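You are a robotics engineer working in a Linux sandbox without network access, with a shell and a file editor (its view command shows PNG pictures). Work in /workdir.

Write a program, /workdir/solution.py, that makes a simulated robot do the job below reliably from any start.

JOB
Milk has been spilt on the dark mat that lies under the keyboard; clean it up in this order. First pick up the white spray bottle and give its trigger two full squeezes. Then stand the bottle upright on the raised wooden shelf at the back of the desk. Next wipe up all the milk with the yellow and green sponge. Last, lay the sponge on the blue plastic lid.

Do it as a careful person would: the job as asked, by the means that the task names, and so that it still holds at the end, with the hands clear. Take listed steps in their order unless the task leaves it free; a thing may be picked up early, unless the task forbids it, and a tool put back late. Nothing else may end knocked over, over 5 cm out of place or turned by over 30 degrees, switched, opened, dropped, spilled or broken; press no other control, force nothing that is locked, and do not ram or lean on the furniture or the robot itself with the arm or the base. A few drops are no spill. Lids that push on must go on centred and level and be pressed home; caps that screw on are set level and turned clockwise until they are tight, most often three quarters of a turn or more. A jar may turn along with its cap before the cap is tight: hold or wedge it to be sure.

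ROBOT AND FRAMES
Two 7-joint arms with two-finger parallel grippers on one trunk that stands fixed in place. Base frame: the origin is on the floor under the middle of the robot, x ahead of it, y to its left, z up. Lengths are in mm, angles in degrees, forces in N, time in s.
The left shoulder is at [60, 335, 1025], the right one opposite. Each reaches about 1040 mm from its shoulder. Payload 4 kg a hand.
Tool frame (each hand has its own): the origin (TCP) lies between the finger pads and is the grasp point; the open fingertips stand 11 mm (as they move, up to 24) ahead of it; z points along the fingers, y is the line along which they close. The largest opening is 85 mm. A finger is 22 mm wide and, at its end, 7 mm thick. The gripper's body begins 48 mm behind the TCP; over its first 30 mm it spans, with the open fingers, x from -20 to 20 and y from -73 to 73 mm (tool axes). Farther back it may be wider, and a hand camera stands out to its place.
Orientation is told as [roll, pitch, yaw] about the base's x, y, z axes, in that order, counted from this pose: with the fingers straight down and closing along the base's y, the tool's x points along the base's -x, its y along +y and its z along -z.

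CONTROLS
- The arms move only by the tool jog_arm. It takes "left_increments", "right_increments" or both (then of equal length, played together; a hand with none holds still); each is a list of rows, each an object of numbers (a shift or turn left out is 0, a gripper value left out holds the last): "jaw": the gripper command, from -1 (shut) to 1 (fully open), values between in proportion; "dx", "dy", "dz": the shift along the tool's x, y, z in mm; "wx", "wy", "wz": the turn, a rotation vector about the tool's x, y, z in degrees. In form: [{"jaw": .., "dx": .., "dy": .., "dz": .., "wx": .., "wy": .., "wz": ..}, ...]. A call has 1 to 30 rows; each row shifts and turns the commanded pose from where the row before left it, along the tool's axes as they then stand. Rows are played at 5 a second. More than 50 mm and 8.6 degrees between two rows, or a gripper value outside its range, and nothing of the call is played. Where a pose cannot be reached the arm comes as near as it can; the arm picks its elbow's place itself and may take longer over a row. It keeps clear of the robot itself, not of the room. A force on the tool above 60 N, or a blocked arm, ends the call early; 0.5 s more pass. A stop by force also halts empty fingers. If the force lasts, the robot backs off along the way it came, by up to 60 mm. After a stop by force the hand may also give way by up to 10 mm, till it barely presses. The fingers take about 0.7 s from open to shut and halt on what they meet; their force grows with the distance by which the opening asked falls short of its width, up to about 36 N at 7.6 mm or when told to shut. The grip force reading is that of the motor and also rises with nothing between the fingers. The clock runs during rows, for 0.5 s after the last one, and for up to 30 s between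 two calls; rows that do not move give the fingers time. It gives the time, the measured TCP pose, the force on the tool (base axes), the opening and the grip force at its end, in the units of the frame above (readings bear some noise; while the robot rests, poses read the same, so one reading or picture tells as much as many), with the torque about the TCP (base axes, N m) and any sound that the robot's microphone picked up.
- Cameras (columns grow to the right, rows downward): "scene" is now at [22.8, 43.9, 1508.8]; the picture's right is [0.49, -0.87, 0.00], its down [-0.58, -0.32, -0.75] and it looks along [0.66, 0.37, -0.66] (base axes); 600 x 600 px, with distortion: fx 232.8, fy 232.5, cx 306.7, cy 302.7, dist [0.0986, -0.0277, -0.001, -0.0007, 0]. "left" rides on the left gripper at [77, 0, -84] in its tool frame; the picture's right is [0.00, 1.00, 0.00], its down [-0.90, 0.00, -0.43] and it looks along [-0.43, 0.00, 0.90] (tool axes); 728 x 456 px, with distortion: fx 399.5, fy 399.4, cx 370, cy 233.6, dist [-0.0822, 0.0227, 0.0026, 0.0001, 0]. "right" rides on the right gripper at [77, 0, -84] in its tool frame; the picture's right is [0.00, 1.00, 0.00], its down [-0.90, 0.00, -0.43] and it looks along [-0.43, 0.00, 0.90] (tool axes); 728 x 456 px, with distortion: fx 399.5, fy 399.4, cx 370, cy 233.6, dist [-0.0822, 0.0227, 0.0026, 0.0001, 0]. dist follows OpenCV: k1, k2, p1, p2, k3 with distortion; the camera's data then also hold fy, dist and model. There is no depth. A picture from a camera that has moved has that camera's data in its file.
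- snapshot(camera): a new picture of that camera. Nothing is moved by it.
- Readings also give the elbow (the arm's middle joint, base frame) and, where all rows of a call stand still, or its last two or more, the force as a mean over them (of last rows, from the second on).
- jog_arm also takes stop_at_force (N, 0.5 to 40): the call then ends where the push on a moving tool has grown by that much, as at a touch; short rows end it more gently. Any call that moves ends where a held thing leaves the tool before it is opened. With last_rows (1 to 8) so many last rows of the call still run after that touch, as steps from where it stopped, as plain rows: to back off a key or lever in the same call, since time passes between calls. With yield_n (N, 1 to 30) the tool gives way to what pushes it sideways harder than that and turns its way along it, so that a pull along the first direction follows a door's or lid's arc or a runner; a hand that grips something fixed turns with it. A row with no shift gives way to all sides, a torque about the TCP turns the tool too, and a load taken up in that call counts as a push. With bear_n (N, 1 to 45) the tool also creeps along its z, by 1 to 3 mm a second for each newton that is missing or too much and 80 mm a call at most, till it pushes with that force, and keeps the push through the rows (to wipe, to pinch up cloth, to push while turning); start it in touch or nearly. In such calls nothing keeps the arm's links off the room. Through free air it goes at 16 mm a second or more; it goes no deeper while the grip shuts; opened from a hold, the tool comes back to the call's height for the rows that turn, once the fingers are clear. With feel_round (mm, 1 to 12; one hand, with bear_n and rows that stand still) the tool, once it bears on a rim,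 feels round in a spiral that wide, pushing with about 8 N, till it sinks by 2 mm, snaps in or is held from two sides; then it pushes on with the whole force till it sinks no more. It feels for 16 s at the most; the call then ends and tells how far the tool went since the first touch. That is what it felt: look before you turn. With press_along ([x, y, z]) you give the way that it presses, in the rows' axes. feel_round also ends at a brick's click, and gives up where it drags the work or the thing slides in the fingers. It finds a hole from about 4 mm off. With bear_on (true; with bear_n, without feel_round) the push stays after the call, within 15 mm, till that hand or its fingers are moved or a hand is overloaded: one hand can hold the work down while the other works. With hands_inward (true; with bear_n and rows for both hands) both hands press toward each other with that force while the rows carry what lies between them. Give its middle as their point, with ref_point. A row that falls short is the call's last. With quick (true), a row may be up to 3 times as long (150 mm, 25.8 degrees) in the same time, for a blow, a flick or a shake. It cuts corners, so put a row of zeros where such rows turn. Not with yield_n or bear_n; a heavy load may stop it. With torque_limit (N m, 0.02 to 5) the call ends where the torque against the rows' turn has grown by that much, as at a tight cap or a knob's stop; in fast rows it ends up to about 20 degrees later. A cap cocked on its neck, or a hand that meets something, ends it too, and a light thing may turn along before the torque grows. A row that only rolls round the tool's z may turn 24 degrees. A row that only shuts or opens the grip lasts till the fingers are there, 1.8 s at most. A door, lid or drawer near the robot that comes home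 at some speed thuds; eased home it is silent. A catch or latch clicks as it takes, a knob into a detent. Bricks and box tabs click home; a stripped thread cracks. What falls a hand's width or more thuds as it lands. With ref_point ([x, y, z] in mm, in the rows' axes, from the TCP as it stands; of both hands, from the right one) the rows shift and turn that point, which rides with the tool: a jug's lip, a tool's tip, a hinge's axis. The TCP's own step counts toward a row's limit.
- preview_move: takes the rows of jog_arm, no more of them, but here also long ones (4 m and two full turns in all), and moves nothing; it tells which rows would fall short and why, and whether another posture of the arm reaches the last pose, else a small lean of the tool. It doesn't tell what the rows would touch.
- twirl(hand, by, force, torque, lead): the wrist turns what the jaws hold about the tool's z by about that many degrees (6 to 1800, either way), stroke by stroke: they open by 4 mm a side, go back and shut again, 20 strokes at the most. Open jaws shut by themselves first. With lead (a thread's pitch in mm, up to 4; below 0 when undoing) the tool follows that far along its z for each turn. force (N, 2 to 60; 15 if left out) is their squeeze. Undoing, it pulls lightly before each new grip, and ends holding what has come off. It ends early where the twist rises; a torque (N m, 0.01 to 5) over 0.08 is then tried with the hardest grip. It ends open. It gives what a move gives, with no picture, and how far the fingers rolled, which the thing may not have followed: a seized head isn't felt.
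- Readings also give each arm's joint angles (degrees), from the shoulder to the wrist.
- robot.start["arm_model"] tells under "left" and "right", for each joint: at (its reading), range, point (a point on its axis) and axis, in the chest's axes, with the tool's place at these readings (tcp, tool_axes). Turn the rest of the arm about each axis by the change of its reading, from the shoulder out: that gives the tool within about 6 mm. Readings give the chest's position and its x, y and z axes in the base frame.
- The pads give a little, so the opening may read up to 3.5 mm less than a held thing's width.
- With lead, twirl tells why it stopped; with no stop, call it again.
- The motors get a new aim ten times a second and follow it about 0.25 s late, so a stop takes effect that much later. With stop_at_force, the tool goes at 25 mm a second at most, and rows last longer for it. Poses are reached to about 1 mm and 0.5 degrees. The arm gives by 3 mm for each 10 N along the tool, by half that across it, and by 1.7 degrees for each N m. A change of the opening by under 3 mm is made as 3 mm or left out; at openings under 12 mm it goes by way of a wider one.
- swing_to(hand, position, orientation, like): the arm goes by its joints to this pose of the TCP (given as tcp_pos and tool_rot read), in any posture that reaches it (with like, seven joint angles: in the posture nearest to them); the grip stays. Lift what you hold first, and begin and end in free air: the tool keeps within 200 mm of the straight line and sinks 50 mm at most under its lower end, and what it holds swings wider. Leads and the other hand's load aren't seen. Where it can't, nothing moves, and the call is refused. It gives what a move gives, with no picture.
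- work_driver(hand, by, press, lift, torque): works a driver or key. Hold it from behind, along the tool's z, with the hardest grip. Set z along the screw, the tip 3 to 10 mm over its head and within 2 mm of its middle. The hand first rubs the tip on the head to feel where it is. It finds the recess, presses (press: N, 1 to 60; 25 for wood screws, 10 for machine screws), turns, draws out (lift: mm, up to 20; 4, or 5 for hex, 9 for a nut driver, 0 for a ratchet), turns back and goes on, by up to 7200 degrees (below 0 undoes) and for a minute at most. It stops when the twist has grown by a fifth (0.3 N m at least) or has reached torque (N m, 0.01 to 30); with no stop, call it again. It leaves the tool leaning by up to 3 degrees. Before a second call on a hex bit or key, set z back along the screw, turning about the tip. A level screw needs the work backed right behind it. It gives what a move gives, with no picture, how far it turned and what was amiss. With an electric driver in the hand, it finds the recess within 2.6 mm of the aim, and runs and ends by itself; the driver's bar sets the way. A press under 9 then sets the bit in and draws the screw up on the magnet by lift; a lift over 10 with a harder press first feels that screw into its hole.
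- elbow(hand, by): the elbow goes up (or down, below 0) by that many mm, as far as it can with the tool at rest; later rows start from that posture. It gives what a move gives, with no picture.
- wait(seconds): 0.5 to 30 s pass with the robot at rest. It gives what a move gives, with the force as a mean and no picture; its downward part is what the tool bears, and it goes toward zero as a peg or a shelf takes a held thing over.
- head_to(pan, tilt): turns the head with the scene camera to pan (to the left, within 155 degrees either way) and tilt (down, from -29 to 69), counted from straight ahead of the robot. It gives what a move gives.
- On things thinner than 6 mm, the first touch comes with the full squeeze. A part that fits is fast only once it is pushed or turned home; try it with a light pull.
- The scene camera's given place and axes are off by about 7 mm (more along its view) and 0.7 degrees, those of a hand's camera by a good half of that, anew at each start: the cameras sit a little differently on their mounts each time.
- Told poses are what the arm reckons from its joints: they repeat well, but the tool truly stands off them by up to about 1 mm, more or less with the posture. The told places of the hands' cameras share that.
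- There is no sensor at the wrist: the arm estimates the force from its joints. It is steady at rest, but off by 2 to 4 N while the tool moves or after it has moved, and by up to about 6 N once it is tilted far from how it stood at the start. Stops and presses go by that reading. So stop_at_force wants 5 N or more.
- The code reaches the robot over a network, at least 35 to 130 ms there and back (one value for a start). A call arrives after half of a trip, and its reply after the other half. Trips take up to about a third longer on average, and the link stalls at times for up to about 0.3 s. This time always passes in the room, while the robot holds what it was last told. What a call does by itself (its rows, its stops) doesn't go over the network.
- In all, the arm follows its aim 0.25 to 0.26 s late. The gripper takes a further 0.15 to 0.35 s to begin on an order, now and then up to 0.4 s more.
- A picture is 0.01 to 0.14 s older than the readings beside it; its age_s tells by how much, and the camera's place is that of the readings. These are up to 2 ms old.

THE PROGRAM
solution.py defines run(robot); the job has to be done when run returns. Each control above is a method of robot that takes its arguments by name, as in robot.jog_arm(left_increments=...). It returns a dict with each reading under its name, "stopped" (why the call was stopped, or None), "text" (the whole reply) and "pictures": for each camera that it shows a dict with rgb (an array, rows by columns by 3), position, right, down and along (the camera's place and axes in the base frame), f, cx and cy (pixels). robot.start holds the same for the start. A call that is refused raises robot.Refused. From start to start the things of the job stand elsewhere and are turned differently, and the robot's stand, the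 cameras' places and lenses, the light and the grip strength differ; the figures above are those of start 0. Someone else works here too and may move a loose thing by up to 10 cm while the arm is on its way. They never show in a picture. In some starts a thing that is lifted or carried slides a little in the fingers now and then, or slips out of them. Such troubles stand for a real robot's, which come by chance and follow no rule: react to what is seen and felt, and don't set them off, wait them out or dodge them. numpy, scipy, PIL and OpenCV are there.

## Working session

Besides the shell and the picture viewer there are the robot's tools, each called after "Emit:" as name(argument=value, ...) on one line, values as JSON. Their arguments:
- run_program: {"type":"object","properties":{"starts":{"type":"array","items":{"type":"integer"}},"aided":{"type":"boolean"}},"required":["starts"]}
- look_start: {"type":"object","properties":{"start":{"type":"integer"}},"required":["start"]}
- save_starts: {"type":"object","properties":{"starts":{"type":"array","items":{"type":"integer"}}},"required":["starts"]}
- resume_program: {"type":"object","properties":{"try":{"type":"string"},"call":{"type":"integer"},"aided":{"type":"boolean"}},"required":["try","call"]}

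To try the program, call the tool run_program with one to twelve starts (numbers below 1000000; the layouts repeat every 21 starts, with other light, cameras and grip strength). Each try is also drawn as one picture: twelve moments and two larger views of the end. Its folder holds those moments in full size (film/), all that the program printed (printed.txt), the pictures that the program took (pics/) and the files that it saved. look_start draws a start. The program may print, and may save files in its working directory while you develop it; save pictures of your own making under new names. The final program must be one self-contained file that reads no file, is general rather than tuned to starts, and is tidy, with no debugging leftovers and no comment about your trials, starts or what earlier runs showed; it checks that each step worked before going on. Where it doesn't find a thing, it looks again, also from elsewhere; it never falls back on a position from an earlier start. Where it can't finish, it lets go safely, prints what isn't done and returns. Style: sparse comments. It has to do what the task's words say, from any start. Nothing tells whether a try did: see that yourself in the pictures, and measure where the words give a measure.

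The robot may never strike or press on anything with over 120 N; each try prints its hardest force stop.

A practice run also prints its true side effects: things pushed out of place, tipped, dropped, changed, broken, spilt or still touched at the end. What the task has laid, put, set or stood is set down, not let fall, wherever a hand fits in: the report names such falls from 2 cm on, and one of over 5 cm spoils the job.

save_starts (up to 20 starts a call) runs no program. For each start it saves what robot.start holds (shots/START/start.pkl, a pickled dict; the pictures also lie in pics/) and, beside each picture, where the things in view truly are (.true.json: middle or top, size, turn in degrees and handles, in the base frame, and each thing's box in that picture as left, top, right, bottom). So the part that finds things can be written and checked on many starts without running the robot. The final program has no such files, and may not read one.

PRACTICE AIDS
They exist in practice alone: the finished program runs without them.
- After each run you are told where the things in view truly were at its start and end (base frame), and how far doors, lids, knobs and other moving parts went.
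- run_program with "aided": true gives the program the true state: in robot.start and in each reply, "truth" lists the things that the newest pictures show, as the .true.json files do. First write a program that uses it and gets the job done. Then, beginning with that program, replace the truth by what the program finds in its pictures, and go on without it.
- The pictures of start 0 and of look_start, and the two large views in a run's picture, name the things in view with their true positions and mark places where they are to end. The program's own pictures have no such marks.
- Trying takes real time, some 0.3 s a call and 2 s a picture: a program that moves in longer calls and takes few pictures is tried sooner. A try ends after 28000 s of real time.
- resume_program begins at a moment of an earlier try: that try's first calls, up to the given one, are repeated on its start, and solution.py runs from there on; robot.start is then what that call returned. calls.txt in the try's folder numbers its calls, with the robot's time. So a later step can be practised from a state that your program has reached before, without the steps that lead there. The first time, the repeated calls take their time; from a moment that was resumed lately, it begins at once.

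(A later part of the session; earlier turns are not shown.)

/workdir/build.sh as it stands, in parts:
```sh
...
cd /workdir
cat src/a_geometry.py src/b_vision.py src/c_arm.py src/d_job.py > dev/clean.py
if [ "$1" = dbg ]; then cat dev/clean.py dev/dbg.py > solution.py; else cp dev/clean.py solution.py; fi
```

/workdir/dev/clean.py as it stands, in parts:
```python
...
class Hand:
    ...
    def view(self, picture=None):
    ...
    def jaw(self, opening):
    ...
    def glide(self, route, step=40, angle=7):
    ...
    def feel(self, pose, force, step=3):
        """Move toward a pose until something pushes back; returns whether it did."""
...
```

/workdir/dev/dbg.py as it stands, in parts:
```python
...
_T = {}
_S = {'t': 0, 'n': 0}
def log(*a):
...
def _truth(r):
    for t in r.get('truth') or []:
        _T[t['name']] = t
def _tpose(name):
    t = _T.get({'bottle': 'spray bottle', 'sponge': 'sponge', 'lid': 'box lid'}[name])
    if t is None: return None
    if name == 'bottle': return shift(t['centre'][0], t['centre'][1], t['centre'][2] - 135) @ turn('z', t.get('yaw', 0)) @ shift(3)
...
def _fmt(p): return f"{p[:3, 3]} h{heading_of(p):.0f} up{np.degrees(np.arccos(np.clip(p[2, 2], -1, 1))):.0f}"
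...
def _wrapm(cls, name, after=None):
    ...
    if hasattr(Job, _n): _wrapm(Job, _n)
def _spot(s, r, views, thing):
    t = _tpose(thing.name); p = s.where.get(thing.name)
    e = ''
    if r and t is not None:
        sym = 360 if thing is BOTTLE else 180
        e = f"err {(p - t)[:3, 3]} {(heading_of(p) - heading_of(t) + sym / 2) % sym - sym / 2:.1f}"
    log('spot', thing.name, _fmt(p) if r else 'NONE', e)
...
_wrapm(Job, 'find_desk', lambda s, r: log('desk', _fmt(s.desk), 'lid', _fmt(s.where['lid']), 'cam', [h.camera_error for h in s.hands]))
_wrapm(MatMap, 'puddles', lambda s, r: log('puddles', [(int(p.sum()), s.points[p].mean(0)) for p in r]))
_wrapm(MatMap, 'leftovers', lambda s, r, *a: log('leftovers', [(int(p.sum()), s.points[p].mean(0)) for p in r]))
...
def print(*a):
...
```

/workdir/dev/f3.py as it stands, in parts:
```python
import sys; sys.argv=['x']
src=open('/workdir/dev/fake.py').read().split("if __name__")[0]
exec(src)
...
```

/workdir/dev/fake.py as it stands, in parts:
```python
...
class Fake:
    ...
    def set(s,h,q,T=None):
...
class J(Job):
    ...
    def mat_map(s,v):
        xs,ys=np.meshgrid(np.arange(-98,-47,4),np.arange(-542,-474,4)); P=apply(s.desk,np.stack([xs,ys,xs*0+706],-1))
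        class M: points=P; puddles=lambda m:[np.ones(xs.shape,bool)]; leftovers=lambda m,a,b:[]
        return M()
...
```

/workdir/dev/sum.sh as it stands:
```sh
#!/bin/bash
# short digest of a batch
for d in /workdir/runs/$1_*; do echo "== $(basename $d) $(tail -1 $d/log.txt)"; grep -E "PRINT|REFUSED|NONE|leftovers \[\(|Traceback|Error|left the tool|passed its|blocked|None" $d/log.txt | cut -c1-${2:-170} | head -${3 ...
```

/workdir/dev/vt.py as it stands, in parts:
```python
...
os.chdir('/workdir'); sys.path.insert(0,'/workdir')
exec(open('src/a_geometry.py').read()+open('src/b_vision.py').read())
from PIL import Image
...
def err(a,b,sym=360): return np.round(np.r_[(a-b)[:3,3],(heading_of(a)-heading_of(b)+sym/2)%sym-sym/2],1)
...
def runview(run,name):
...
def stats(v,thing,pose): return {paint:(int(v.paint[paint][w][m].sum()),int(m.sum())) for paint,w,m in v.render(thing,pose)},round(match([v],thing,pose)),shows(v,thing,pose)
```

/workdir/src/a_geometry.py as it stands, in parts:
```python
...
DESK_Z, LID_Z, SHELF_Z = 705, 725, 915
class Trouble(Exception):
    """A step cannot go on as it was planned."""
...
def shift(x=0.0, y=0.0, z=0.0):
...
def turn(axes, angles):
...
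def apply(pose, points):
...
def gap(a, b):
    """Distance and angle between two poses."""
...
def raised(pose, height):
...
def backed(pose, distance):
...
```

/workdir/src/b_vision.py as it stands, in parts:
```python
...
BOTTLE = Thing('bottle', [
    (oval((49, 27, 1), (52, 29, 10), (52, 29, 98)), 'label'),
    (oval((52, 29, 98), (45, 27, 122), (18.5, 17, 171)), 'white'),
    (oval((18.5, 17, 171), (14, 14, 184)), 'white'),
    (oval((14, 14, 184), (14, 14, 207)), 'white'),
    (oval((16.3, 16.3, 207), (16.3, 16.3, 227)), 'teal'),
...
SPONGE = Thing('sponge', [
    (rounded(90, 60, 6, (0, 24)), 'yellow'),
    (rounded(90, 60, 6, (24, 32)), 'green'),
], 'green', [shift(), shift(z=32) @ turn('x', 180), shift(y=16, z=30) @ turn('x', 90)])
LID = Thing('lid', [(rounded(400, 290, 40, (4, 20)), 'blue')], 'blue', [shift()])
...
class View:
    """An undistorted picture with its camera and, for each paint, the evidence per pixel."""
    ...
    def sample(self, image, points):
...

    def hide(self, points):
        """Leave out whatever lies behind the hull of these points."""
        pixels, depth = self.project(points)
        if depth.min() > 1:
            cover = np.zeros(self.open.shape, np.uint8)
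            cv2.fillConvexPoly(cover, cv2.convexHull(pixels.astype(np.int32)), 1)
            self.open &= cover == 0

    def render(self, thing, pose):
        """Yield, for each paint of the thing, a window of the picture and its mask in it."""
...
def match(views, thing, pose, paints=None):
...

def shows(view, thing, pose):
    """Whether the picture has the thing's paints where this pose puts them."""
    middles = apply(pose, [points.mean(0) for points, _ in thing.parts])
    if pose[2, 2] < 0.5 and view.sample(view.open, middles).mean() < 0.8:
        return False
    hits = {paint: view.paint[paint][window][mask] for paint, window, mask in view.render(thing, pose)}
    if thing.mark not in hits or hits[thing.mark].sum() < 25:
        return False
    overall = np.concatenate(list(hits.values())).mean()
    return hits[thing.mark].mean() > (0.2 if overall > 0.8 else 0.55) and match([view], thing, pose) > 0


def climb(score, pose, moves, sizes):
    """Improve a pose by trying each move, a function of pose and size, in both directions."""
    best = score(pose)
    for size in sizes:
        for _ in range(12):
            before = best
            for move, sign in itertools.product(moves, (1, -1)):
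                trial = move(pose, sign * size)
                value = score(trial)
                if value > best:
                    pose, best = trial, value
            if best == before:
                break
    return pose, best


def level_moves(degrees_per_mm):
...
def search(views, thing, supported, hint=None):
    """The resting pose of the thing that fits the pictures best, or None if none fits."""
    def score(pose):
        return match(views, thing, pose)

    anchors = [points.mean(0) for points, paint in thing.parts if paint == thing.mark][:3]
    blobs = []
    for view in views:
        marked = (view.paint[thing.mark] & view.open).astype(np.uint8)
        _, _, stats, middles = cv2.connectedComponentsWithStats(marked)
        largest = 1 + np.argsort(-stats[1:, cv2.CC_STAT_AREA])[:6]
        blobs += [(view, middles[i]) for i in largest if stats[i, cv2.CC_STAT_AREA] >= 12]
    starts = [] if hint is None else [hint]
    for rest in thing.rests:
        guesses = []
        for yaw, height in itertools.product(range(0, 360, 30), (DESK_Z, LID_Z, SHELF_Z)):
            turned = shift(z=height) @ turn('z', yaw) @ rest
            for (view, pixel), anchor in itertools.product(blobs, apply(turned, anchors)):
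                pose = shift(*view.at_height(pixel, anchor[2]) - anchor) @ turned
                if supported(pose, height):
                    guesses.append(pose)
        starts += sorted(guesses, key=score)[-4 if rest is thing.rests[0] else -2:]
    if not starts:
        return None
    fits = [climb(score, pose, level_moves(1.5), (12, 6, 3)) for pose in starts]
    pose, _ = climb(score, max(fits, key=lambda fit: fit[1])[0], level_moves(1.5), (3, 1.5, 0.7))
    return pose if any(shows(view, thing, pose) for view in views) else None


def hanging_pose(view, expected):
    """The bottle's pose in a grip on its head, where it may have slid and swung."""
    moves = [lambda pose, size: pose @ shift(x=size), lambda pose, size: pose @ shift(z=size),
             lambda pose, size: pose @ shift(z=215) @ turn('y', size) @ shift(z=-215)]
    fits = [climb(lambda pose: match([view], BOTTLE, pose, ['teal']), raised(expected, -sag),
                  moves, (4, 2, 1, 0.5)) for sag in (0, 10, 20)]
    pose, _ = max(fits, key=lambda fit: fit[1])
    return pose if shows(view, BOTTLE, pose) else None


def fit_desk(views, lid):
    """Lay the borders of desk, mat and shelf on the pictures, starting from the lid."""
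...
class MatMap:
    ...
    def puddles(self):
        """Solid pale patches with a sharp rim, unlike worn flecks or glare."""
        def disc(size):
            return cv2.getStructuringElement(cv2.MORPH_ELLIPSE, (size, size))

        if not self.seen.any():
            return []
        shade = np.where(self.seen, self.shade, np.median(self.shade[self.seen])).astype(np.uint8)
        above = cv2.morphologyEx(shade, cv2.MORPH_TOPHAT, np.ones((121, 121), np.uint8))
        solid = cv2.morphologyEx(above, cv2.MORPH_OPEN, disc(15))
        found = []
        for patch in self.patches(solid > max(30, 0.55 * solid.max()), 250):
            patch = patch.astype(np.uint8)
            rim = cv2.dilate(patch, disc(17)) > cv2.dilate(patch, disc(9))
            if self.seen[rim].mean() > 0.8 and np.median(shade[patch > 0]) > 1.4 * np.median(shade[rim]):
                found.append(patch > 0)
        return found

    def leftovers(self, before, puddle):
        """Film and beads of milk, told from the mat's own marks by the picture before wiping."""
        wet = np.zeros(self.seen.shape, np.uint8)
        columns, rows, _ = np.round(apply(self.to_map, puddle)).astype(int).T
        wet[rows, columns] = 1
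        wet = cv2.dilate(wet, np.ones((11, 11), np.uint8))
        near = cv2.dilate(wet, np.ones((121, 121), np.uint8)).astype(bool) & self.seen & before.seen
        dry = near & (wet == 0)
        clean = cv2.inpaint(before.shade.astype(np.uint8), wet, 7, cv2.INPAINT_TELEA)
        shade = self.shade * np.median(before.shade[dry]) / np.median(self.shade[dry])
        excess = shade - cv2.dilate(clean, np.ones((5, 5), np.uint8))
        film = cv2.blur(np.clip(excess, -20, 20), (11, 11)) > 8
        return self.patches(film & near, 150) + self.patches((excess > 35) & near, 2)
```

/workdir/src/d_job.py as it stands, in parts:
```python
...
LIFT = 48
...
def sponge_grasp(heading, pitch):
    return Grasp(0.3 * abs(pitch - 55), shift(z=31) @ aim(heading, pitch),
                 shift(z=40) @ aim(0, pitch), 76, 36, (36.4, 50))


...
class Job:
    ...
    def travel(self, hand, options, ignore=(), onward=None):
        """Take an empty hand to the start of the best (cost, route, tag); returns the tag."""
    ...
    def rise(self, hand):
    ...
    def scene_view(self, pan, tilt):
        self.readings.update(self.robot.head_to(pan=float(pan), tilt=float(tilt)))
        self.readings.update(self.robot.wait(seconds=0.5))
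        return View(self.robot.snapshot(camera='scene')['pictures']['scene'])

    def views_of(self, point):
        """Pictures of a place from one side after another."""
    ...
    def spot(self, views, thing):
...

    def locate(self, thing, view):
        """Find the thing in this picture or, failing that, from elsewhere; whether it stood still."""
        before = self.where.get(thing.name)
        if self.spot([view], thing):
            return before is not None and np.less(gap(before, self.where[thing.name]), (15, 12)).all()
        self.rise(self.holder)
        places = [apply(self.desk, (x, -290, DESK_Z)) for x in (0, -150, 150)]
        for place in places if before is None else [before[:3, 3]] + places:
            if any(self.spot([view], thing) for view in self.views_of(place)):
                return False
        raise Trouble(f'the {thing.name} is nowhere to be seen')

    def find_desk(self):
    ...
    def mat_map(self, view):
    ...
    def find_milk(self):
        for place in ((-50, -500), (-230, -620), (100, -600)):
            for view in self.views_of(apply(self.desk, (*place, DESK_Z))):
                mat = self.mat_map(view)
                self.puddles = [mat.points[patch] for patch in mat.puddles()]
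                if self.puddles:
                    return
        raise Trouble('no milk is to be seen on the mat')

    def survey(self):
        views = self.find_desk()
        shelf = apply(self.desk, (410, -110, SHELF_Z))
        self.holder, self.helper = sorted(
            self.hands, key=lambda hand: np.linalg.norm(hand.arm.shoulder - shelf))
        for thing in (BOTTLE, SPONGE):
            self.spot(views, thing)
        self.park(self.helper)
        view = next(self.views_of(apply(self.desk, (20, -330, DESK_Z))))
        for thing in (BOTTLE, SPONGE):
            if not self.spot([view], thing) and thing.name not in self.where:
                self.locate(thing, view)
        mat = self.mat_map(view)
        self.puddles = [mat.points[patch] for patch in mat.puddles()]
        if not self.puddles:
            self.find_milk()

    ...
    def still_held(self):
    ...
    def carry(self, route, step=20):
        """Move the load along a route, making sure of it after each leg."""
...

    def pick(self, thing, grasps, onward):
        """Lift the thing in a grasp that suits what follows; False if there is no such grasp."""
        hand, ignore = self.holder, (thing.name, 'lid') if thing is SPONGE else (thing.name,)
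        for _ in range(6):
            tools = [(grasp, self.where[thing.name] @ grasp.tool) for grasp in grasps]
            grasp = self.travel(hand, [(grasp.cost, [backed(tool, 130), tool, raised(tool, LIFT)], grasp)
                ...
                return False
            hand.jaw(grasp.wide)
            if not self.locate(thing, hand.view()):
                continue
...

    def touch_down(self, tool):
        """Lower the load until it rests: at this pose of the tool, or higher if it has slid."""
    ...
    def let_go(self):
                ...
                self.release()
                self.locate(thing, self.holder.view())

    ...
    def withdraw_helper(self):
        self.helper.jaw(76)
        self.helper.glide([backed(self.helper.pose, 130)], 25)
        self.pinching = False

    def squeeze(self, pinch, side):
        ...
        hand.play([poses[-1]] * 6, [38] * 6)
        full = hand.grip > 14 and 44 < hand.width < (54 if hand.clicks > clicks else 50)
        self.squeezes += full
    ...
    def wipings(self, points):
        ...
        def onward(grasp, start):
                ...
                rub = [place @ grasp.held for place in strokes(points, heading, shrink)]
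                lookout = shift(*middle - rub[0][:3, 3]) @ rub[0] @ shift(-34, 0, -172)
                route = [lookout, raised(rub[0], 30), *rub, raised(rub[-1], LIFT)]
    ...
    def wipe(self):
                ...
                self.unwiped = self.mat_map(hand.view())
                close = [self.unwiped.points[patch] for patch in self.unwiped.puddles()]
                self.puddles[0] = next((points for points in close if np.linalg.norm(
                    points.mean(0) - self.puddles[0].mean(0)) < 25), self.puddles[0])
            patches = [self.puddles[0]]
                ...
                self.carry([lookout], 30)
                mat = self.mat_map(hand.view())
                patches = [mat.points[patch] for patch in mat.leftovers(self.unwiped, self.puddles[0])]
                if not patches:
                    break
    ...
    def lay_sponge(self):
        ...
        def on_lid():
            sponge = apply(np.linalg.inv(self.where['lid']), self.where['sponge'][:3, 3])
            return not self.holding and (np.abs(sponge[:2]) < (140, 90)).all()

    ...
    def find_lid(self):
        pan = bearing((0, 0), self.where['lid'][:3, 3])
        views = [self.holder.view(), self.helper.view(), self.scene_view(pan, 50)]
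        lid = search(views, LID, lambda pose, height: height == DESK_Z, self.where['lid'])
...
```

```bash
cd /workdir; python3 - <<'E'
s=open('src/b_vision.py').read()
a=s.index("def shows("); b=s.index("def climb(")
s=s[:a]+'''def shows(view, thing, pose, expected=False):
    """Whether the picture has the thing's paints where this pose puts them.

    Its mark must be among them, unless it stands where it was expected.
    """
    hits = {paint: view.paint[paint][window][mask] for paint, window, mask in view.render(thing, pose)}
    middles = apply(pose, [points.mean(0) for points, _ in thing.parts])
    if not hits or (pose[2, 2] < 0.5 and view.sample(view.open, middles).mean() < 0.8):
        return False
    marked, overall = hits.get(thing.mark, np.zeros(0)), np.concatenate(list(hits.values()))
    if expected and overall.sum() > max(3000, 0.75 * overall.size):
        return True
    return marked.sum() >= max(25, 0.55 * marked.size) and match([view], thing, pose) > 0


'''+s[b:]
a=s.index("    if not starts:\n        return None\n"); b=s.index("def hanging_pose(")
s=s[:a]+'''    fits = [climb(score, pose, level_moves(1.5), (12, 6, 3)) for pose in starts]
    for pose, _ in sorted(fits, key=lambda fit: -fit[1]):
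        pose, _ = climb(score, pose, level_moves(1.5), (3, 1.5, 0.7))
        expected = hint is not None and np.less(gap(hint, pose), (15, 20)).all()
        if any(shows(view, thing, pose, expected) for view in views):
            return pose
    return None


'''+s[b:]
s=s.replace('''    def hide(self, points):''','''    def correct(self, error):
        self.eye, self.axes = apply(error, self.eye), error[:3, :3] @ self.axes

    def hide(self, points):''')
open('src/b_vision.py','w').write(s)

s=open('src/d_job.py').read()
s=s.replace("76, 36, (36.4, 50))","76, 36, (33, 50))")
s=s.replace('''        return View(self.robot.snapshot(camera='scene')['pictures']['scene'])
''','''        view = View(self.robot.snapshot(camera='scene')['pictures']['scene'])
        seen = None if self.desk is None else fit_desk([view], self.desk)
        if seen is not None and np.less(gap(seen, self.desk), (70, 4)).all():
            view.correct(self.desk @ np.linalg.inv(seen))
        return view
''')
s=s.replace('''    def locate(self, thing, view):
        """Find the thing in this picture or, failing that, from elsewhere; whether it stood still."""
        before = self.where.get(thing.name)
        if self.spot([view], thing):
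            return before is not None and np.less(gap(before, self.where[thing.name]), (15, 12)).all()
        self.rise(self.holder)
        places = [apply(self.desk, (x, -290, DESK_Z)) for x in (0, -150, 150)]
        for place in places if before is None else [before[:3, 3]] + places:
            if any(self.spot([view], thing) for view in self.views_of(place)):
                return False
        raise Trouble(f'the {thing.name} is nowhere to be seen')
''','''    def locate(self, thing):
        """Find the thing from where the hand is or, failing that, from elsewhere."""
        if self.spot([self.holder.view()], thing):
            return
        self.rise(self.holder)
        places = [apply(self.desk, (x, -290, DESK_Z)) for x in (0, -150, 150)]
        if thing.name in self.where:
            places.insert(0, self.where[thing.name][:3, 3])
        if not any(self.spot([view], thing) for place in places for view in self.views_of(place)):
            raise Trouble(f'the {thing.name} is nowhere to be seen')
''')
s=s.replace('''        view = next(self.views_of(apply(self.desk, (20, -330, DESK_Z))))
        for thing in (BOTTLE, SPONGE):
            if not self.spot([view], thing) and thing.name not in self.where:
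                self.locate(thing, view)
        mat = self.mat_map(view)
        self.puddles = [mat.points[patch] for patch in mat.puddles()]
''','''        view = next(self.views_of(apply(self.desk, (20, -330, DESK_Z))))
        for thing in (BOTTLE, SPONGE):
            if not self.spot([view], thing) and thing.name not in self.where:
                self.locate(thing)
        self.puddles = self.mat_map(view).puddles()
''')
s=s.replace('''                mat = self.mat_map(view)
                self.puddles = [mat.points[patch] for patch in mat.puddles()]
                if self.puddles:
                    return
''','''                puddles = self.mat_map(view).puddles()
                if puddles:
                    self.puddles = puddles
                    return
''')
a=s.index("    def pick("); b=s.index("    def touch_down(")
s=s[:a]+'''    def approach(self, thing, grasp):
        """Close in on the thing, looking on the way; False if it is not where it was."""
        hand, lookout = self.holder, self.holder.pose
        hand.jaw(grasp.wide)
        for distance in (60, 35):
            before = self.where[thing.name]
            if not self.spot([hand.view()], thing) or np.greater(
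                    gap(before, self.where[thing.name]), (15, 12)).any():
                hand.glide([lookout], 25)
                self.locate(thing)
                return False
            hand.glide([backed(self.where[thing.name] @ grasp.tool, distance)], 20)
        return True

    def pick(self, thing, grasps, onward):
        """Lift the thing in a grasp that suits what follows; False if there is no such grasp."""
        hand, ignore = self.holder, (thing.name, 'lid') if thing is SPONGE else (thing.name,)
        for _ in range(5):
            tools = [(grasp, self.where[thing.name] @ grasp.tool) for grasp in grasps]
            grasp = self.travel(hand, [(grasp.cost, [backed(tool, 130), tool, raised(tool, LIFT)], grasp)
                                       for grasp, tool in tools], ignore, onward)
            if grasp is None:
                return False
            if self.approach(thing, grasp):
                break
            grasps = [other._replace(cost=other.cost + 8 * (other is grasp)) for other in grasps]
        else:
            raise Trouble(f'the {thing.name} is never where it was seen')
        tool = self.where[thing.name] @ grasp.tool
        hand.feel(tool, 12, 5)
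        self.holding = thing, grasp
        if gap(hand.pose, tool)[0] > 10:
            raise Trouble(f'something is in the way to the {thing.name}')
        hand.jaw(grasp.shut)
        if not self.still_held():
            raise Trouble(f'the fingers missed the {thing.name}')
        self.carry([raised(tool, LIFT)], 12)
        return True

'''+s[b:]
s=s.replace("self.locate(thing, hand.view())","self.locate(thing)").replace("self.locate(thing, self.holder.view())","self.locate(thing)")
s=s.replace("44 < hand.width < (54 if hand.clicks > clicks else 50)","44 < hand.width < (57 if hand.clicks > clicks else 50)")
s=s.replace('''        self.helper.jaw(76)
        self.helper.glide([backed(self.helper.pose, 130)], 25)
''','''        hand = self.helper
        hand.jaw(76)
        if not self.still_held():
            # A bottle that has slipped may hang on these fingers: let it down first.
            hand.feel(raised(hand.pose, -LIFT), 20)
        hand.glide([backed(hand.pose, 130)], 25)
''')
s=s.replace("shift(-34, 0, -172)","shift(-28, 0, -205)")
s=s.replace('''                close = [self.unwiped.points[patch] for patch in self.unwiped.puddles()]
                self.puddles[0] = next((points for points in close if np.linalg.norm(
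''','''                self.puddles[0] = next((points for points in self.unwiped.puddles() if np.linalg.norm(
''')
s=s.replace('''                mat = self.mat_map(hand.view())
                patches = [mat.points[patch] for patch in mat.leftovers(self.unwiped, self.puddles[0])]
''','''                patches = self.mat_map(hand.view()).leftovers(self.unwiped, self.puddles[0])
''')
s=s.replace("views = [self.holder.view(), self.helper.view(), self.scene_view(pan, 50)]","views = [self.holder.view(), self.scene_view(pan, 50)]")
s=s.replace("(np.abs(sponge[:2]) < (140, 90)).all()","(np.abs(sponge[:2]) < (145, 95)).all()")
open('src/d_job.py','w').write(s)
s=open('src/b_vision.py').read()
s=s.replace("found.append(patch > 0)","found.append(self.points[patch > 0])")
s=s.replace("        return self.patches(film & near, 150) + self.patches((excess > 35) & near, 2)\n","        patches = self.patches(film & near, 150) + self.patches((excess > 35) & near, 2)\n        return [self.points[patch] for patch in patches]\n")
open('src/b_vision.py','w').write(s)
s=open('dev/dbg.py').read()
s=s.replace("[(int(p.sum()), s.points[p].mean(0)) for p in r]","[(len(p), p.mean(0)) for p in r]")
s=s.replace("""    for t in r.get('truth') or []:
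""","""    for t in r.get('truth') or []:
        o = _T.get(t['name'])
        if o and t['name'] in ('spray bottle', 'sponge', 'box lid') and np.linalg.norm(np.subtract(o['centre'], t['centre'])) > 8 and t['name'].split()[-1] not in _S.setdefault('touched', set()):
            log('MOVED', t['name'], o['centre'], t['centre'])
""")
s=s.replace("def _spot(s, r","_wrapm(Job, 'approach', lambda s, r, thing, g: (r and _S.setdefault('touched', set()).add(thing.name), r or log('approach FAILED')))\n_wrapm(Job, 'find_lid', lambda s, r: log('lid', _fmt(s.where['lid'])))\ndef _spot(s, r")
open('dev/dbg.py','w').write(s)
s=open('dev/fake.py').read()
s=s.replace("puddles=lambda m:[np.ones(xs.shape,bool)]","puddles=lambda m:[P.reshape(-1,3)]")
open('dev/fake.py','w').write(s)
E
sed -i 's/PRINT|REFUSED/PRINT|MOVED|FAILED|REFUSED/' dev/sum.sh
./build.sh dbg
cat > dev/t9.py <<'E'
exec(open('dev/vt.py').read())
for run,n,h in (('012_start13','113_left',shift(570,179,705)@turn('z',124)),('012_start20','095_right',shift(206.4,-664,705)@turn('z',33)),('011_start1','073_left',shift(702,300,705)@turn('z',123))):
    v=runview(run,n); t=time.time(); p=search([v],BOTTLE,lambda p,h:h==705,h); print(None if p is None else (err(p,h),stats(v,BOTTLE,p)),time.time()-t)
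D=shift(508.8,408.1)@turn('z',45)
for n in('138_scene','153_scene','160_scene','192_scene'):
    v=runview('012_start92',n); t=time.time(); seen=fit_desk([v],D); print(err(seen,D),time.time()-t); v.correct(D@np.linalg.inv(seen)); p=search([v],LID,lambda p,h:h==705,raised(D,705)); print(n,None if p is None else p[:3,3])
E
python3 dev/t9.py; python3 dev/fake.py "[(i,0) for i in (0,5,6,20,10,14)]"
```

```text
(array([ 0.4, -0.5,  0. ,  2.3]), ({'label': (3146, 4849), 'teal': (1382, 1995), 'white': (21173, 23423)}, 24704, np.True_)) 0.41375112533569336
(array([-0.4, -1.1,  0. ,  1.1]), ({'label': (355, 472), 'teal': (106, 623), 'white': (36368, 40053)}, 31829, np.False_)) 0.37296247482299805
(array([-2.1,  1.4,  0. ,  0. ]), ({'label': (3783, 4329), 'teal': (530, 1057), 'white': (19300, 20112)}, 21359, np.False_)) 0.3290529251098633
[26.3 -5.7  0.   0.8] 0.10677146911621094
138_scene [520.6 415.6 705. ]
[29.  -5.9  0.   0.8] 0.11825776100158691
153_scene [517.  416.5 705. ]
[28.  -4.   0.   0.4] 0.11517548561096191
160_scene [518.3 413.5 705. ]
[26.7 -5.7  0.   0.8] 0.11343002319335938
192_scene [518.  419.1 705. ]
(0, 0) 4s n83 b(0,60) ST[-50,-240,65 miss -20] >-125,-215,60 bN(180,15) >380,-110,120 s(0,55) rub-134,-537,-79 >0,-35,80
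(5, 0) 5s n81 b(180,75) ST[10,-90,79 miss 0] >10,-260,100 bN(180,15) >410,-110,140 s(0,45) rub-127,-458,-119 >-70,-0,-60
(6, 0) 5s n88 b(180,75) ST[-50,-20,87 miss 0] >100,-215,140 bN(160,15) >410,-110,160 s(0,45) rub-127,-458,-119 >-70,-0,-60
(20, 0) 4s n85 b(180,75) ST[10,-90,79 miss 0] >10,-260,100 bN(180,15) >410,-110,140 s(0,55) rub-127,-458,-119 >-35,-70,-80
(10, 0) 5s n76 b(180,60) ST[10,-290,69 miss 0] >55,-260,100 bN(180,15) >410,-110,140 s(180,70) rub-144,-516,-70 >0,-35,20
(14, 0) 4s n81 b(0,50) ST[-50,-20,67 miss -20] >-35,-215,40 bN(-160,15) >410,-110,100 s(180,55) rub-145,-517,-69 >0,-35,20
```

Emit:
run_program(starts=[13,20,212,214,215,217,220,221,222,225,226,229], aided=true)

```text
start 13: the program ran to its end; ended at 298 s after 155 calls; force stops 0; side effects: none; picture: runs/013_start13/film.png
truly, at the start (base frame, mm): spray bottle middle [798.0, 341.0, 840.0], turned 72.0 degrees; spray bottle trigger middle [786.0, 306.0, 930.0], turned to -0.0 degrees (shut 0.0, open 20.0); sponge middle [611.0, 307.0, 721.0]; box lid middle [474.0, 445.0, 717.0], turned 45.0 degrees
truly, at the end (base frame, mm): sponge middle [483.0, 411.0, 741.0]; box lid middle [474.0, 445.0, 717.0], turned 45.0 degrees
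truly, parts that move: spray bottle trigger turns from 0 (shut) to 20 (open) degrees: -0 at the start, -0 to 20 on the way, -0 at the end; loudspeaker volume knob turns from 0 (shut) to 270 (open) degrees: 0 at the start, 0 to 0 on the way, 0 at the end; control key slides from 0 (shut) to 4 (open) mm: -0 at the start, -0 to -0 on the way, -0 at the end; volume control dial turns from 0 (shut) to 240 (open) degrees: 120 at the start, 120 to 120 on the way, 120 at the end; shift key slides from 0 (shut) to 4 (open) mm: -0 at the start, -0 to -0 on the way, -0 at the end; caps lock key slides from 0 (shut) to 4 (open) mm: -0 at the start, -0 to -0 on the way, -0 at the end; tab key slides from 0 (shut) to 4 (open) mm: -0 at the start, -0 to -0 on the way, -0 at the end; function key slides from 0 (shut) to 4 (open) mm: -0 at the start, -0 to -0 on the way, -0 at the end

start 20: the program ran to its end; ended at 259 s after 135 calls; force stops 0; side effects: none; picture: runs/013_start20/film.png
truly, at the start (base frame, mm): spray bottle middle [341.0, -770.0, 840.0], turned 165.0 degrees; spray bottle trigger middle [376.0, -779.0, 930.0], turned to -0.0 degrees (shut 0.0, open 20.0); desk shelf top [686.0, -884.0, 915.0], turned -135.0 degrees; sponge middle [145.0, -552.0, 721.0]; box lid middle [481.0, -509.0, 717.0], turned -45.0 degrees
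truly, at the end (base frame, mm): spray bottle middle [683.0, -867.0, 1050.0], turned 107.0 degrees; spray bottle trigger middle [694.0, -902.0, 1140.0], turned to -0.0 degrees (shut 0.0, open 20.0); sponge middle [414.0, -542.0, 741.0]; box lid middle [481.0, -509.0, 717.0], turned -45.0 degrees
truly, parts that move: spray bottle trigger turns from 0 (shut) to 20 (open) degrees: -0 at the start, -0 to 20 on the way, -0 at the end; loudspeaker volume knob turns from 0 (shut) to 270 (open) degrees: 0 at the start, 0 to 0 on the way, 0 at the end; control key slides from 0 (shut) to 4 (open) mm: -0 at the start, -0 to -0 on the way, -0 at the end; shift key slides from 0 (shut) to 4 (open) mm: -0 at the start, -0 to -0 on the way, -0 at the end; function key slides from 0 (shut) to 4 (open) mm: -0 at the start, -0 to -0 on the way, -0 at the end; caps lock key slides from 0 (shut) to 4 (open) mm: -0 at the start, -0 to -0 on the way, -0 at the end; alt key slides from 0 (shut) to 4 (open) mm: -0 at the start, -0 to -0 on the way, -0 at the end; tab key slides from 0 (shut) to 4 (open) mm: -0 at the start, -0 to -0 on the way, -0 at the end

start 212: the program ran to its end; ended at 225 s after 117 calls; force stops 0; side effects: none; picture: runs/013_start212/film.png
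truly, at the start (base frame, mm): spray bottle middle [658.0, 218.0, 840.0], turned 97.0 degrees; spray bottle trigger middle [662.0, 182.0, 930.0], turned to -0.0 degrees (shut 0.0, open 20.0); desk shelf top [848.0, 651.0, 915.0], turned -45.0 degrees; sponge middle [537.0, 89.0, 721.0]; box lid middle [474.0, 446.0, 717.0], turned 45.0 degrees
truly, at the end (base frame, mm): sponge middle [496.0, 424.0, 741.0]; box lid middle [474.0, 446.0, 717.0], turned 45.0 degrees
truly, parts that move: spray bottle trigger turns from 0 (shut) to 20 (open) degrees: -0 at the start, -0 to 20 on the way, -0 at the end; loudspeaker volume knob turns from 0 (shut) to 270 (open) degrees: 0 at the start, 0 to 0 on the way, 0 at the end; control key slides from 0 (shut) to 4 (open) mm: -0 at the start, -0 to -0 on the way, -0 at the end; shift key slides from 0 (shut) to 4 (open) mm: -0 at the start, -0 to -0 on the way, -0 at the end; caps lock key slides from 0 (shut) to 4 (open) mm: -0 at the start, -0 to -0 on the way, -0 at the end; function key slides from 0 (shut) to 4 (open) mm: -0 at the start, -0 to -0 on the way, -0 at the end; tab key slides from 0 (shut) to 4 (open) mm: -0 at the start, -0 to -0 on the way, -0 at the end; tick key slides from 0 (shut) to 4 (open) mm: -0 at the start, -0 to -0 on the way, -0 at the end

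start 214: the program ran to its end; ended at 237 s after 130 calls; force stops 0; side effects: none; picture: runs/013_start214/film.png
truly, at the start (base frame, mm): spray bottle middle [579.0, 220.0, 840.0], turned 132.0 degrees; spray bottle trigger middle [603.0, 193.0, 930.0], turned to -0.0 degrees (shut 0.0, open 20.0); sponge middle [749.0, 262.0, 721.0]; box lid middle [474.0, 446.0, 717.0], turned 45.0 degrees
truly, at the end (base frame, mm): sponge middle [476.0, 399.0, 741.0]; box lid middle [474.0, 446.0, 717.0], turned 45.0 degrees
truly, parts that move: spray bottle trigger turns from 0 (shut) to 20 (open) degrees: -0 at the start, -0 to 20 on the way, -0 at the end; space key slides from 0 (shut) to 4 (open) mm: -0 at the start, -0 to -0 on the way, -0 at the end; second alt key slides from 0 (shut) to 4 (open) mm: -0 at the start, -0 to -0 on the way, -0 at the end; menu key slides from 0 (shut) to 4 (open) mm: -0 at the start, -0 to -0 on the way, -0 at the end; alt key slides from 0 (shut) to 4 (open) mm: -0 at the start, -0 to -0 on the way, -0 at the end; letter n key slides from 0 (shut) to 4 (open) mm: -0 at the start, -0 to -0 on the way, -0 at the end; letter m key slides from 0 (shut) to 4 (open) mm: -0 at the start, -0 to -0 on the way, -0 at the end; letter b key slides from 0 (shut) to 4 (open) mm: -0 at the start, -0 to -0 on the way, -0 at the end

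start 215: the program ran to its end; ended at 232 s after 124 calls; force stops 0; side effects: none; picture: runs/013_start215/film.png
truly, at the start (base frame, mm): spray bottle middle [358.0, -789.0, 840.0], turned 99.0 degrees; desk shelf top [686.0, -884.0, 915.0], turned -135.0 degrees; sponge middle [226.0, -561.0, 721.0]; box lid middle [481.0, -509.0, 717.0], turned -45.0 degrees
truly, at the end (base frame, mm): spray bottle middle [695.0, -882.0, 1050.0], turned 94.0 degrees; spray bottle trigger middle [697.0, -918.0, 1140.0], turned to -0.0 degrees (shut 0.0, open 20.0); sponge middle [423.0, -457.0, 741.0]; box lid middle [481.0, -509.0, 717.0], turned -45.0 degrees
truly, parts that move: spray bottle trigger turns from 0 (shut) to 20 (open) degrees: -0 at the start, -0 to 20 on the way, -0 at the end; loudspeaker volume knob turns from 0 (shut) to 270 (open) degrees: 0 at the start, 0 to 0 on the way, 0 at the end; control key slides from 0 (shut) to 4 (open) mm: -0 at the start, -0 to -0 on the way, -0 at the end; shift key slides from 0 (shut) to 4 (open) mm: -0 at the start, -0 to -0 on the way, -0 at the end; function key slides from 0 (shut) to 4 (open) mm: -0 at the start, -0 to -0 on the way, -0 at the end; letter z key slides from 0 (shut) to 4 (open) mm: -0 at the start, -0 to -0 on the way, -0 at the end; alt key slides from 0 (shut) to 4 (open) mm: -0 at the start, -0 to -0 on the way, -0 at the end; letter s key slides from 0 (shut) to 4 (open) mm: -0 at the start, -0 to -0 on the way, -0 at the end
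Trouble while standing the bottle on the shelf: the bottle finds no rest there.

start 217: the program ran to its end; ended at 234 s after 123 calls; force stops 0; side effects: none; picture: runs/013_start217/film.png
truly, at the start (base frame, mm): spray bottle middle [684.0, 253.0, 840.0], turned 43.0 degrees; spray bottle trigger middle [657.0, 228.0, 930.0], turned to -0.0 degrees (shut 0.0, open 20.0); desk shelf top [884.0, 686.0, 915.0], turned -45.0 degrees; sponge middle [579.0, 155.0, 721.0]; box lid middle [509.0, 481.0, 717.0], turned 45.0 degrees
truly, at the end (base frame, mm): sponge middle [511.0, 430.0, 741.0]; box lid middle [509.0, 481.0, 717.0], turned 45.0 degrees
truly, parts that move: spray bottle trigger turns from 0 (shut) to 20 (open) degrees: -0 at the start, -0 to 20 on the way, -0 at the end; control key slides from 0 (shut) to 4 (open) mm: -0 at the start, -0 to -0 on the way, -0 at the end; shift key slides from 0 (shut) to 4 (open) mm: -0 at the start, -0 to -0 on the way, -0 at the end; function key slides from 0 (shut) to 4 (open) mm: -0 at the start, -0 to -0 on the way, -0 at the end; caps lock key slides from 0 (shut) to 4 (open) mm: -0 at the start, -0 to -0 on the way, -0 at the end; alt key slides from 0 (shut) to 4 (open) mm: -0 at the start, -0 to -0 on the way, -0 at the end; letter z key slides from 0 (shut) to 4 (open) mm: -0 at the start, -0 to -0 on the way, -0 at the end; tab key slides from 0 (shut) to 4 (open) mm: -0 at the start, -0 to -0 on the way, -0 at the end
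Trouble while standing the bottle on the shelf: the left arm did not get there: it fell short.

start 220: the program ran to its end; ended at 227 s after 122 calls; force stops 0; side effects: none; picture: runs/013_start220/film.png
truly, at the start (base frame, mm): spray bottle middle [769.0, 514.0, 840.0], turned -166.0 degrees; sponge middle [706.0, 372.0, 721.0]; box lid middle [438.0, 622.0, 717.0], turned 45.0 degrees
truly, at the end (base frame, mm): sponge middle [487.0, 575.0, 741.0]; box lid middle [438.0, 622.0, 717.0], turned 45.0 degrees
truly, parts that move: spray bottle trigger turns from 0 (shut) to 20 (open) degrees: -0 at the start, -0 to 20 on the way, -0 at the end; loudspeaker volume knob turns from 0 (shut) to 270 (open) degrees: 0 at the start, 0 to 0 on the way, 0 at the end; control key slides from 0 (shut) to 4 (open) mm: -0 at the start, -0 to -0 on the way, -0 at the end; shift key slides from 0 (shut) to 4 (open) mm: -0 at the start, -0 to -0 on the way, -0 at the end; caps lock key slides from 0 (shut) to 4 (open) mm: -0 at the start, -0 to -0 on the way, -0 at the end; tab key slides from 0 (shut) to 4 (open) mm: -0 at the start, -0 to -0 on the way, -0 at the end; function key slides from 0 (shut) to 4 (open) mm: -0 at the start, -0 to -0 on the way, -0 at the end; letter z key slides from 0 (shut) to 4 (open) mm: -0 at the start, -0 to -0 on the way, -0 at the end

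start 221: the program ran to its end; ended at 518 s after 319 calls; force stops 0; side effects: none; picture: runs/013_start221/film.png
truly, at the start (base frame, mm): spray bottle middle [658.0, 346.0, 840.0], turned 90.0 degrees; spray bottle trigger middle [658.0, 310.0, 930.0], turned to -0.0 degrees (shut 0.0, open 20.0); desk shelf top [848.0, 722.0, 915.0], turned -45.0 degrees; sponge middle [537.0, 232.0, 721.0]; box lid middle [474.0, 516.0, 717.0], turned 45.0 degrees
truly, at the end (base frame, mm): sponge middle [696.0, 244.0, 721.0]; box lid middle [474.0, 516.0, 717.0], turned 45.0 degrees
truly, parts that move: spray bottle trigger turns from 0 (shut) to 20 (open) degrees: -0 at the start, -0 to 20 on the way, -0 at the end; loudspeaker volume knob turns from 0 (shut) to 270 (open) degrees: 0 at the start, 0 to 0 on the way, 0 at the end; control key slides from 0 (shut) to 4 (open) mm: -0 at the start, -0 to -0 on the way, -0 at the end; shift key slides from 0 (shut) to 4 (open) mm: -0 at the start, -0 to -0 on the way, -0 at the end; function key slides from 0 (shut) to 4 (open) mm: -0 at the start, -0 to -0 on the way, -0 at the end; caps lock key slides from 0 (shut) to 4 (open) mm: -0 at the start, -0 to -0 on the way, -0 at the end; alt key slides from 0 (shut) to 4 (open) mm: -0 at the start, -0 to -0 on the way, -0 at the end; letter z key slides from 0 (shut) to 4 (open) mm: -0 at the start, -0 to -0 on the way, -0 at the end
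Trouble while laying the sponge on the lid: no way to carry the sponge there.
Trouble while laying the sponge on the lid: no way to take the sponge.
Trouble while laying the sponge on the lid: no way to take the sponge.
Trouble while laying the sponge on the lid: no way to take the sponge.
Trouble while laying the sponge on the lid: no way to take the sponge.
Trouble while laying the sponge on the lid: no way to take the sponge.
Not done: laying the sponge on the lid; taking the hands away.

start 222: the program ran to its end; ended at 238 s after 129 calls; force stops 0; side effects: none; picture: runs/013_start222/film.png
truly, at the start (base frame, mm): spray bottle middle [516.0, 177.0, 840.0], turned -19.0 degrees; spray bottle trigger middle [481.0, 189.0, 930.0], turned to -0.0 degrees (shut 0.0, open 20.0); desk shelf top [848.0, 651.0, 915.0], turned -45.0 degrees; sponge middle [634.0, 297.0, 721.0]; box lid middle [474.0, 446.0, 717.0], turned 45.0 degrees
truly, at the end (base frame, mm): sponge middle [497.0, 418.0, 741.0]; box lid middle [474.0, 446.0, 717.0], turned 45.0 degrees
truly, parts that move: spray bottle trigger turns from 0 (shut) to 20 (open) degrees: -0 at the start, -0 to 20 on the way, -0 at the end; loudspeaker volume knob turns from 0 (shut) to 270 (open) degrees: 0 at the start, 0 to 0 on the way, 0 at the end; control key slides from 0 (shut) to 4 (open) mm: -0 at the start, -0 to -0 on the way, -0 at the end; function key slides from 0 (shut) to 4 (open) mm: -0 at the start, -0 to -0 on the way, -0 at the end; shift key slides from 0 (shut) to 4 (open) mm: -0 at the start, -0 to -0 on the way, -0 at the end; caps lock key slides from 0 (shut) to 4 (open) mm: -0 at the start, -0 to -0 on the way, -0 at the end; alt key slides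 from 0 (shut) to 4 (open) mm: -0 at the start, -0 to -0 on the way, -0 at the end; tab key slides from 0 (shut) to 4 (open) mm: -0 at the start, -0 to -0 on the way, -0 at the end

start 225: the program ran to its end; ended at 248 s after 132 calls; force stops 0; side effects: none; picture: runs/013_start225/film.png
truly, at the start (base frame, mm): spray bottle middle [610.0, 171.0, 840.0], turned 53.0 degrees; spray bottle trigger middle [588.0, 142.0, 930.0], turned to -0.0 degrees (shut 0.0, open 20.0); sponge middle [729.0, 239.0, 721.0]; box lid middle [509.0, 410.0, 717.0], turned 45.0 degrees
truly, at the end (base frame, mm): sponge middle [535.0, 390.0, 741.0]; box lid middle [509.0, 410.0, 717.0], turned 45.0 degrees
truly, parts that move: spray bottle trigger turns from 0 (shut) to 20 (open) degrees: -0 at the start, -0 to 20 on the way, -0 at the end; space key slides from 0 (shut) to 4 (open) mm: -0 at the start, -0 to -0 on the way, -0 at the end; alt key slides from 0 (shut) to 4 (open) mm: -0 at the start, -0 to -0 on the way, -0 at the end; second alt key slides from 0 (shut) to 4 (open) mm: -0 at the start, -0 to -0 on the way, -0 at the end; letter n key slides from 0 (shut) to 4 (open) mm: -0 at the start, -0 to -0 on the way, -0 at the end; letter b key slides from 0 (shut) to 4 (open) mm: -0 at the start, -0 to -0 on the way, -0 at the end; function key slides from 0 (shut) to 4 (open) mm: -0 at the start, -0 to -0 on the way, -0 at the end; letter m key slides from 0 (shut) to 4 (open) mm: -0 at the start, -0 to -0 on the way, -0 at the end

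start 226: the program ran to its end; ended at 251 s after 126 calls; force stops 0; side effects: none; picture: runs/013_start226/film.png
truly, at the start (base frame, mm): spray bottle middle [667.0, 280.0, 840.0], turned -28.0 degrees; spray bottle trigger middle [635.0, 298.0, 930.0], turned to -0.0 degrees (shut 0.0, open 20.0); desk shelf top [849.0, 721.0, 915.0], turned -45.0 degrees; sponge middle [513.0, 210.0, 721.0]; box lid middle [474.0, 516.0, 717.0], turned 45.0 degrees
truly, at the end (base frame, mm): sponge middle [533.0, 481.0, 741.0]; box lid middle [474.0, 516.0, 717.0], turned 45.0 degrees
truly, parts that move: spray bottle trigger turns from 0 (shut) to 20 (open) degrees: -0 at the start, -0 to 20 on the way, -0 at the end; loudspeaker volume knob turns from 0 (shut) to 270 (open) degrees: 0 at the start, 0 to 0 on the way, 0 at the end; control key slides from 0 (shut) to 4 (open) mm: -0 at the start, -0 to -0 on the way, -0 at the end; shift key slides from 0 (shut) to 4 (open) mm: -0 at the start, -0 to -0 on the way, -0 at the end; function key slides from 0 (shut) to 4 (open) mm: -0 at the start, -0 to -0 on the way, -0 at the end; caps lock key slides from 0 (shut) to 4 (open) mm: -0 at the start, -0 to -0 on the way, -0 at the end; tab key slides from 0 (shut) to 4 (open) mm: -0 at the start, -0 to -0 on the way, -0 at the end; alt key slides from 0 (shut) to 4 (open) mm: -0 at the start, -0 to -0 on the way, -0 at the end

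start 229: the program ran to its end; ended at 263 s after 150 calls; force stops 0; side effects: none; picture: runs/013_start229/film.png
truly, at the start (base frame, mm): spray bottle middle [530.0, 227.0, 840.0], turned 156.0 degrees; spray bottle trigger middle [563.0, 212.0, 930.0], turned to -0.0 degrees (shut 0.0, open 20.0); desk shelf top [849.0, 721.0, 915.0], turned -45.0 degrees; sponge middle [752.0, 331.0, 721.0]; box lid middle [474.0, 516.0, 717.0], turned 45.0 degrees
truly, at the end (base frame, mm): sponge middle [555.0, 492.0, 742.0]; box lid middle [474.0, 516.0, 717.0], turned 45.0 degrees
truly, parts that move: spray bottle trigger turns from 0 (shut) to 20 (open) degrees: -0 at the start, -0 to 20 on the way, -0 at the end; control key slides from 0 (shut) to 4 (open) mm: -0 at the start, -0 to -0 on the way, -0 at the end; function key slides from 0 (shut) to 4 (open) mm: -0 at the start, -0 to -0 on the way, -0 at the end; alt key slides from 0 (shut) to 4 (open) mm: -0 at the start, -0 to -0 on the way, -0 at the end; shift key slides from 0 (shut) to 4 (open) mm: -0 at the start, -0 to -0 on the way, -0 at the end; caps lock key slides from 0 (shut) to 4 (open) mm: -0 at the start, -0 to -0 on the way, -0 at the end; letter z key slides from 0 (shut) to 4 (open) mm: -0 at the start, -0 to -0 on the way, -0 at the end; letter a key slides from 0 (shut) to 4 (open) mm: -0 at the start, -0 to -0 on the way, -0 at the end
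Trouble while squeezing the trigger twice: the bottle has slid in the fingers.
```

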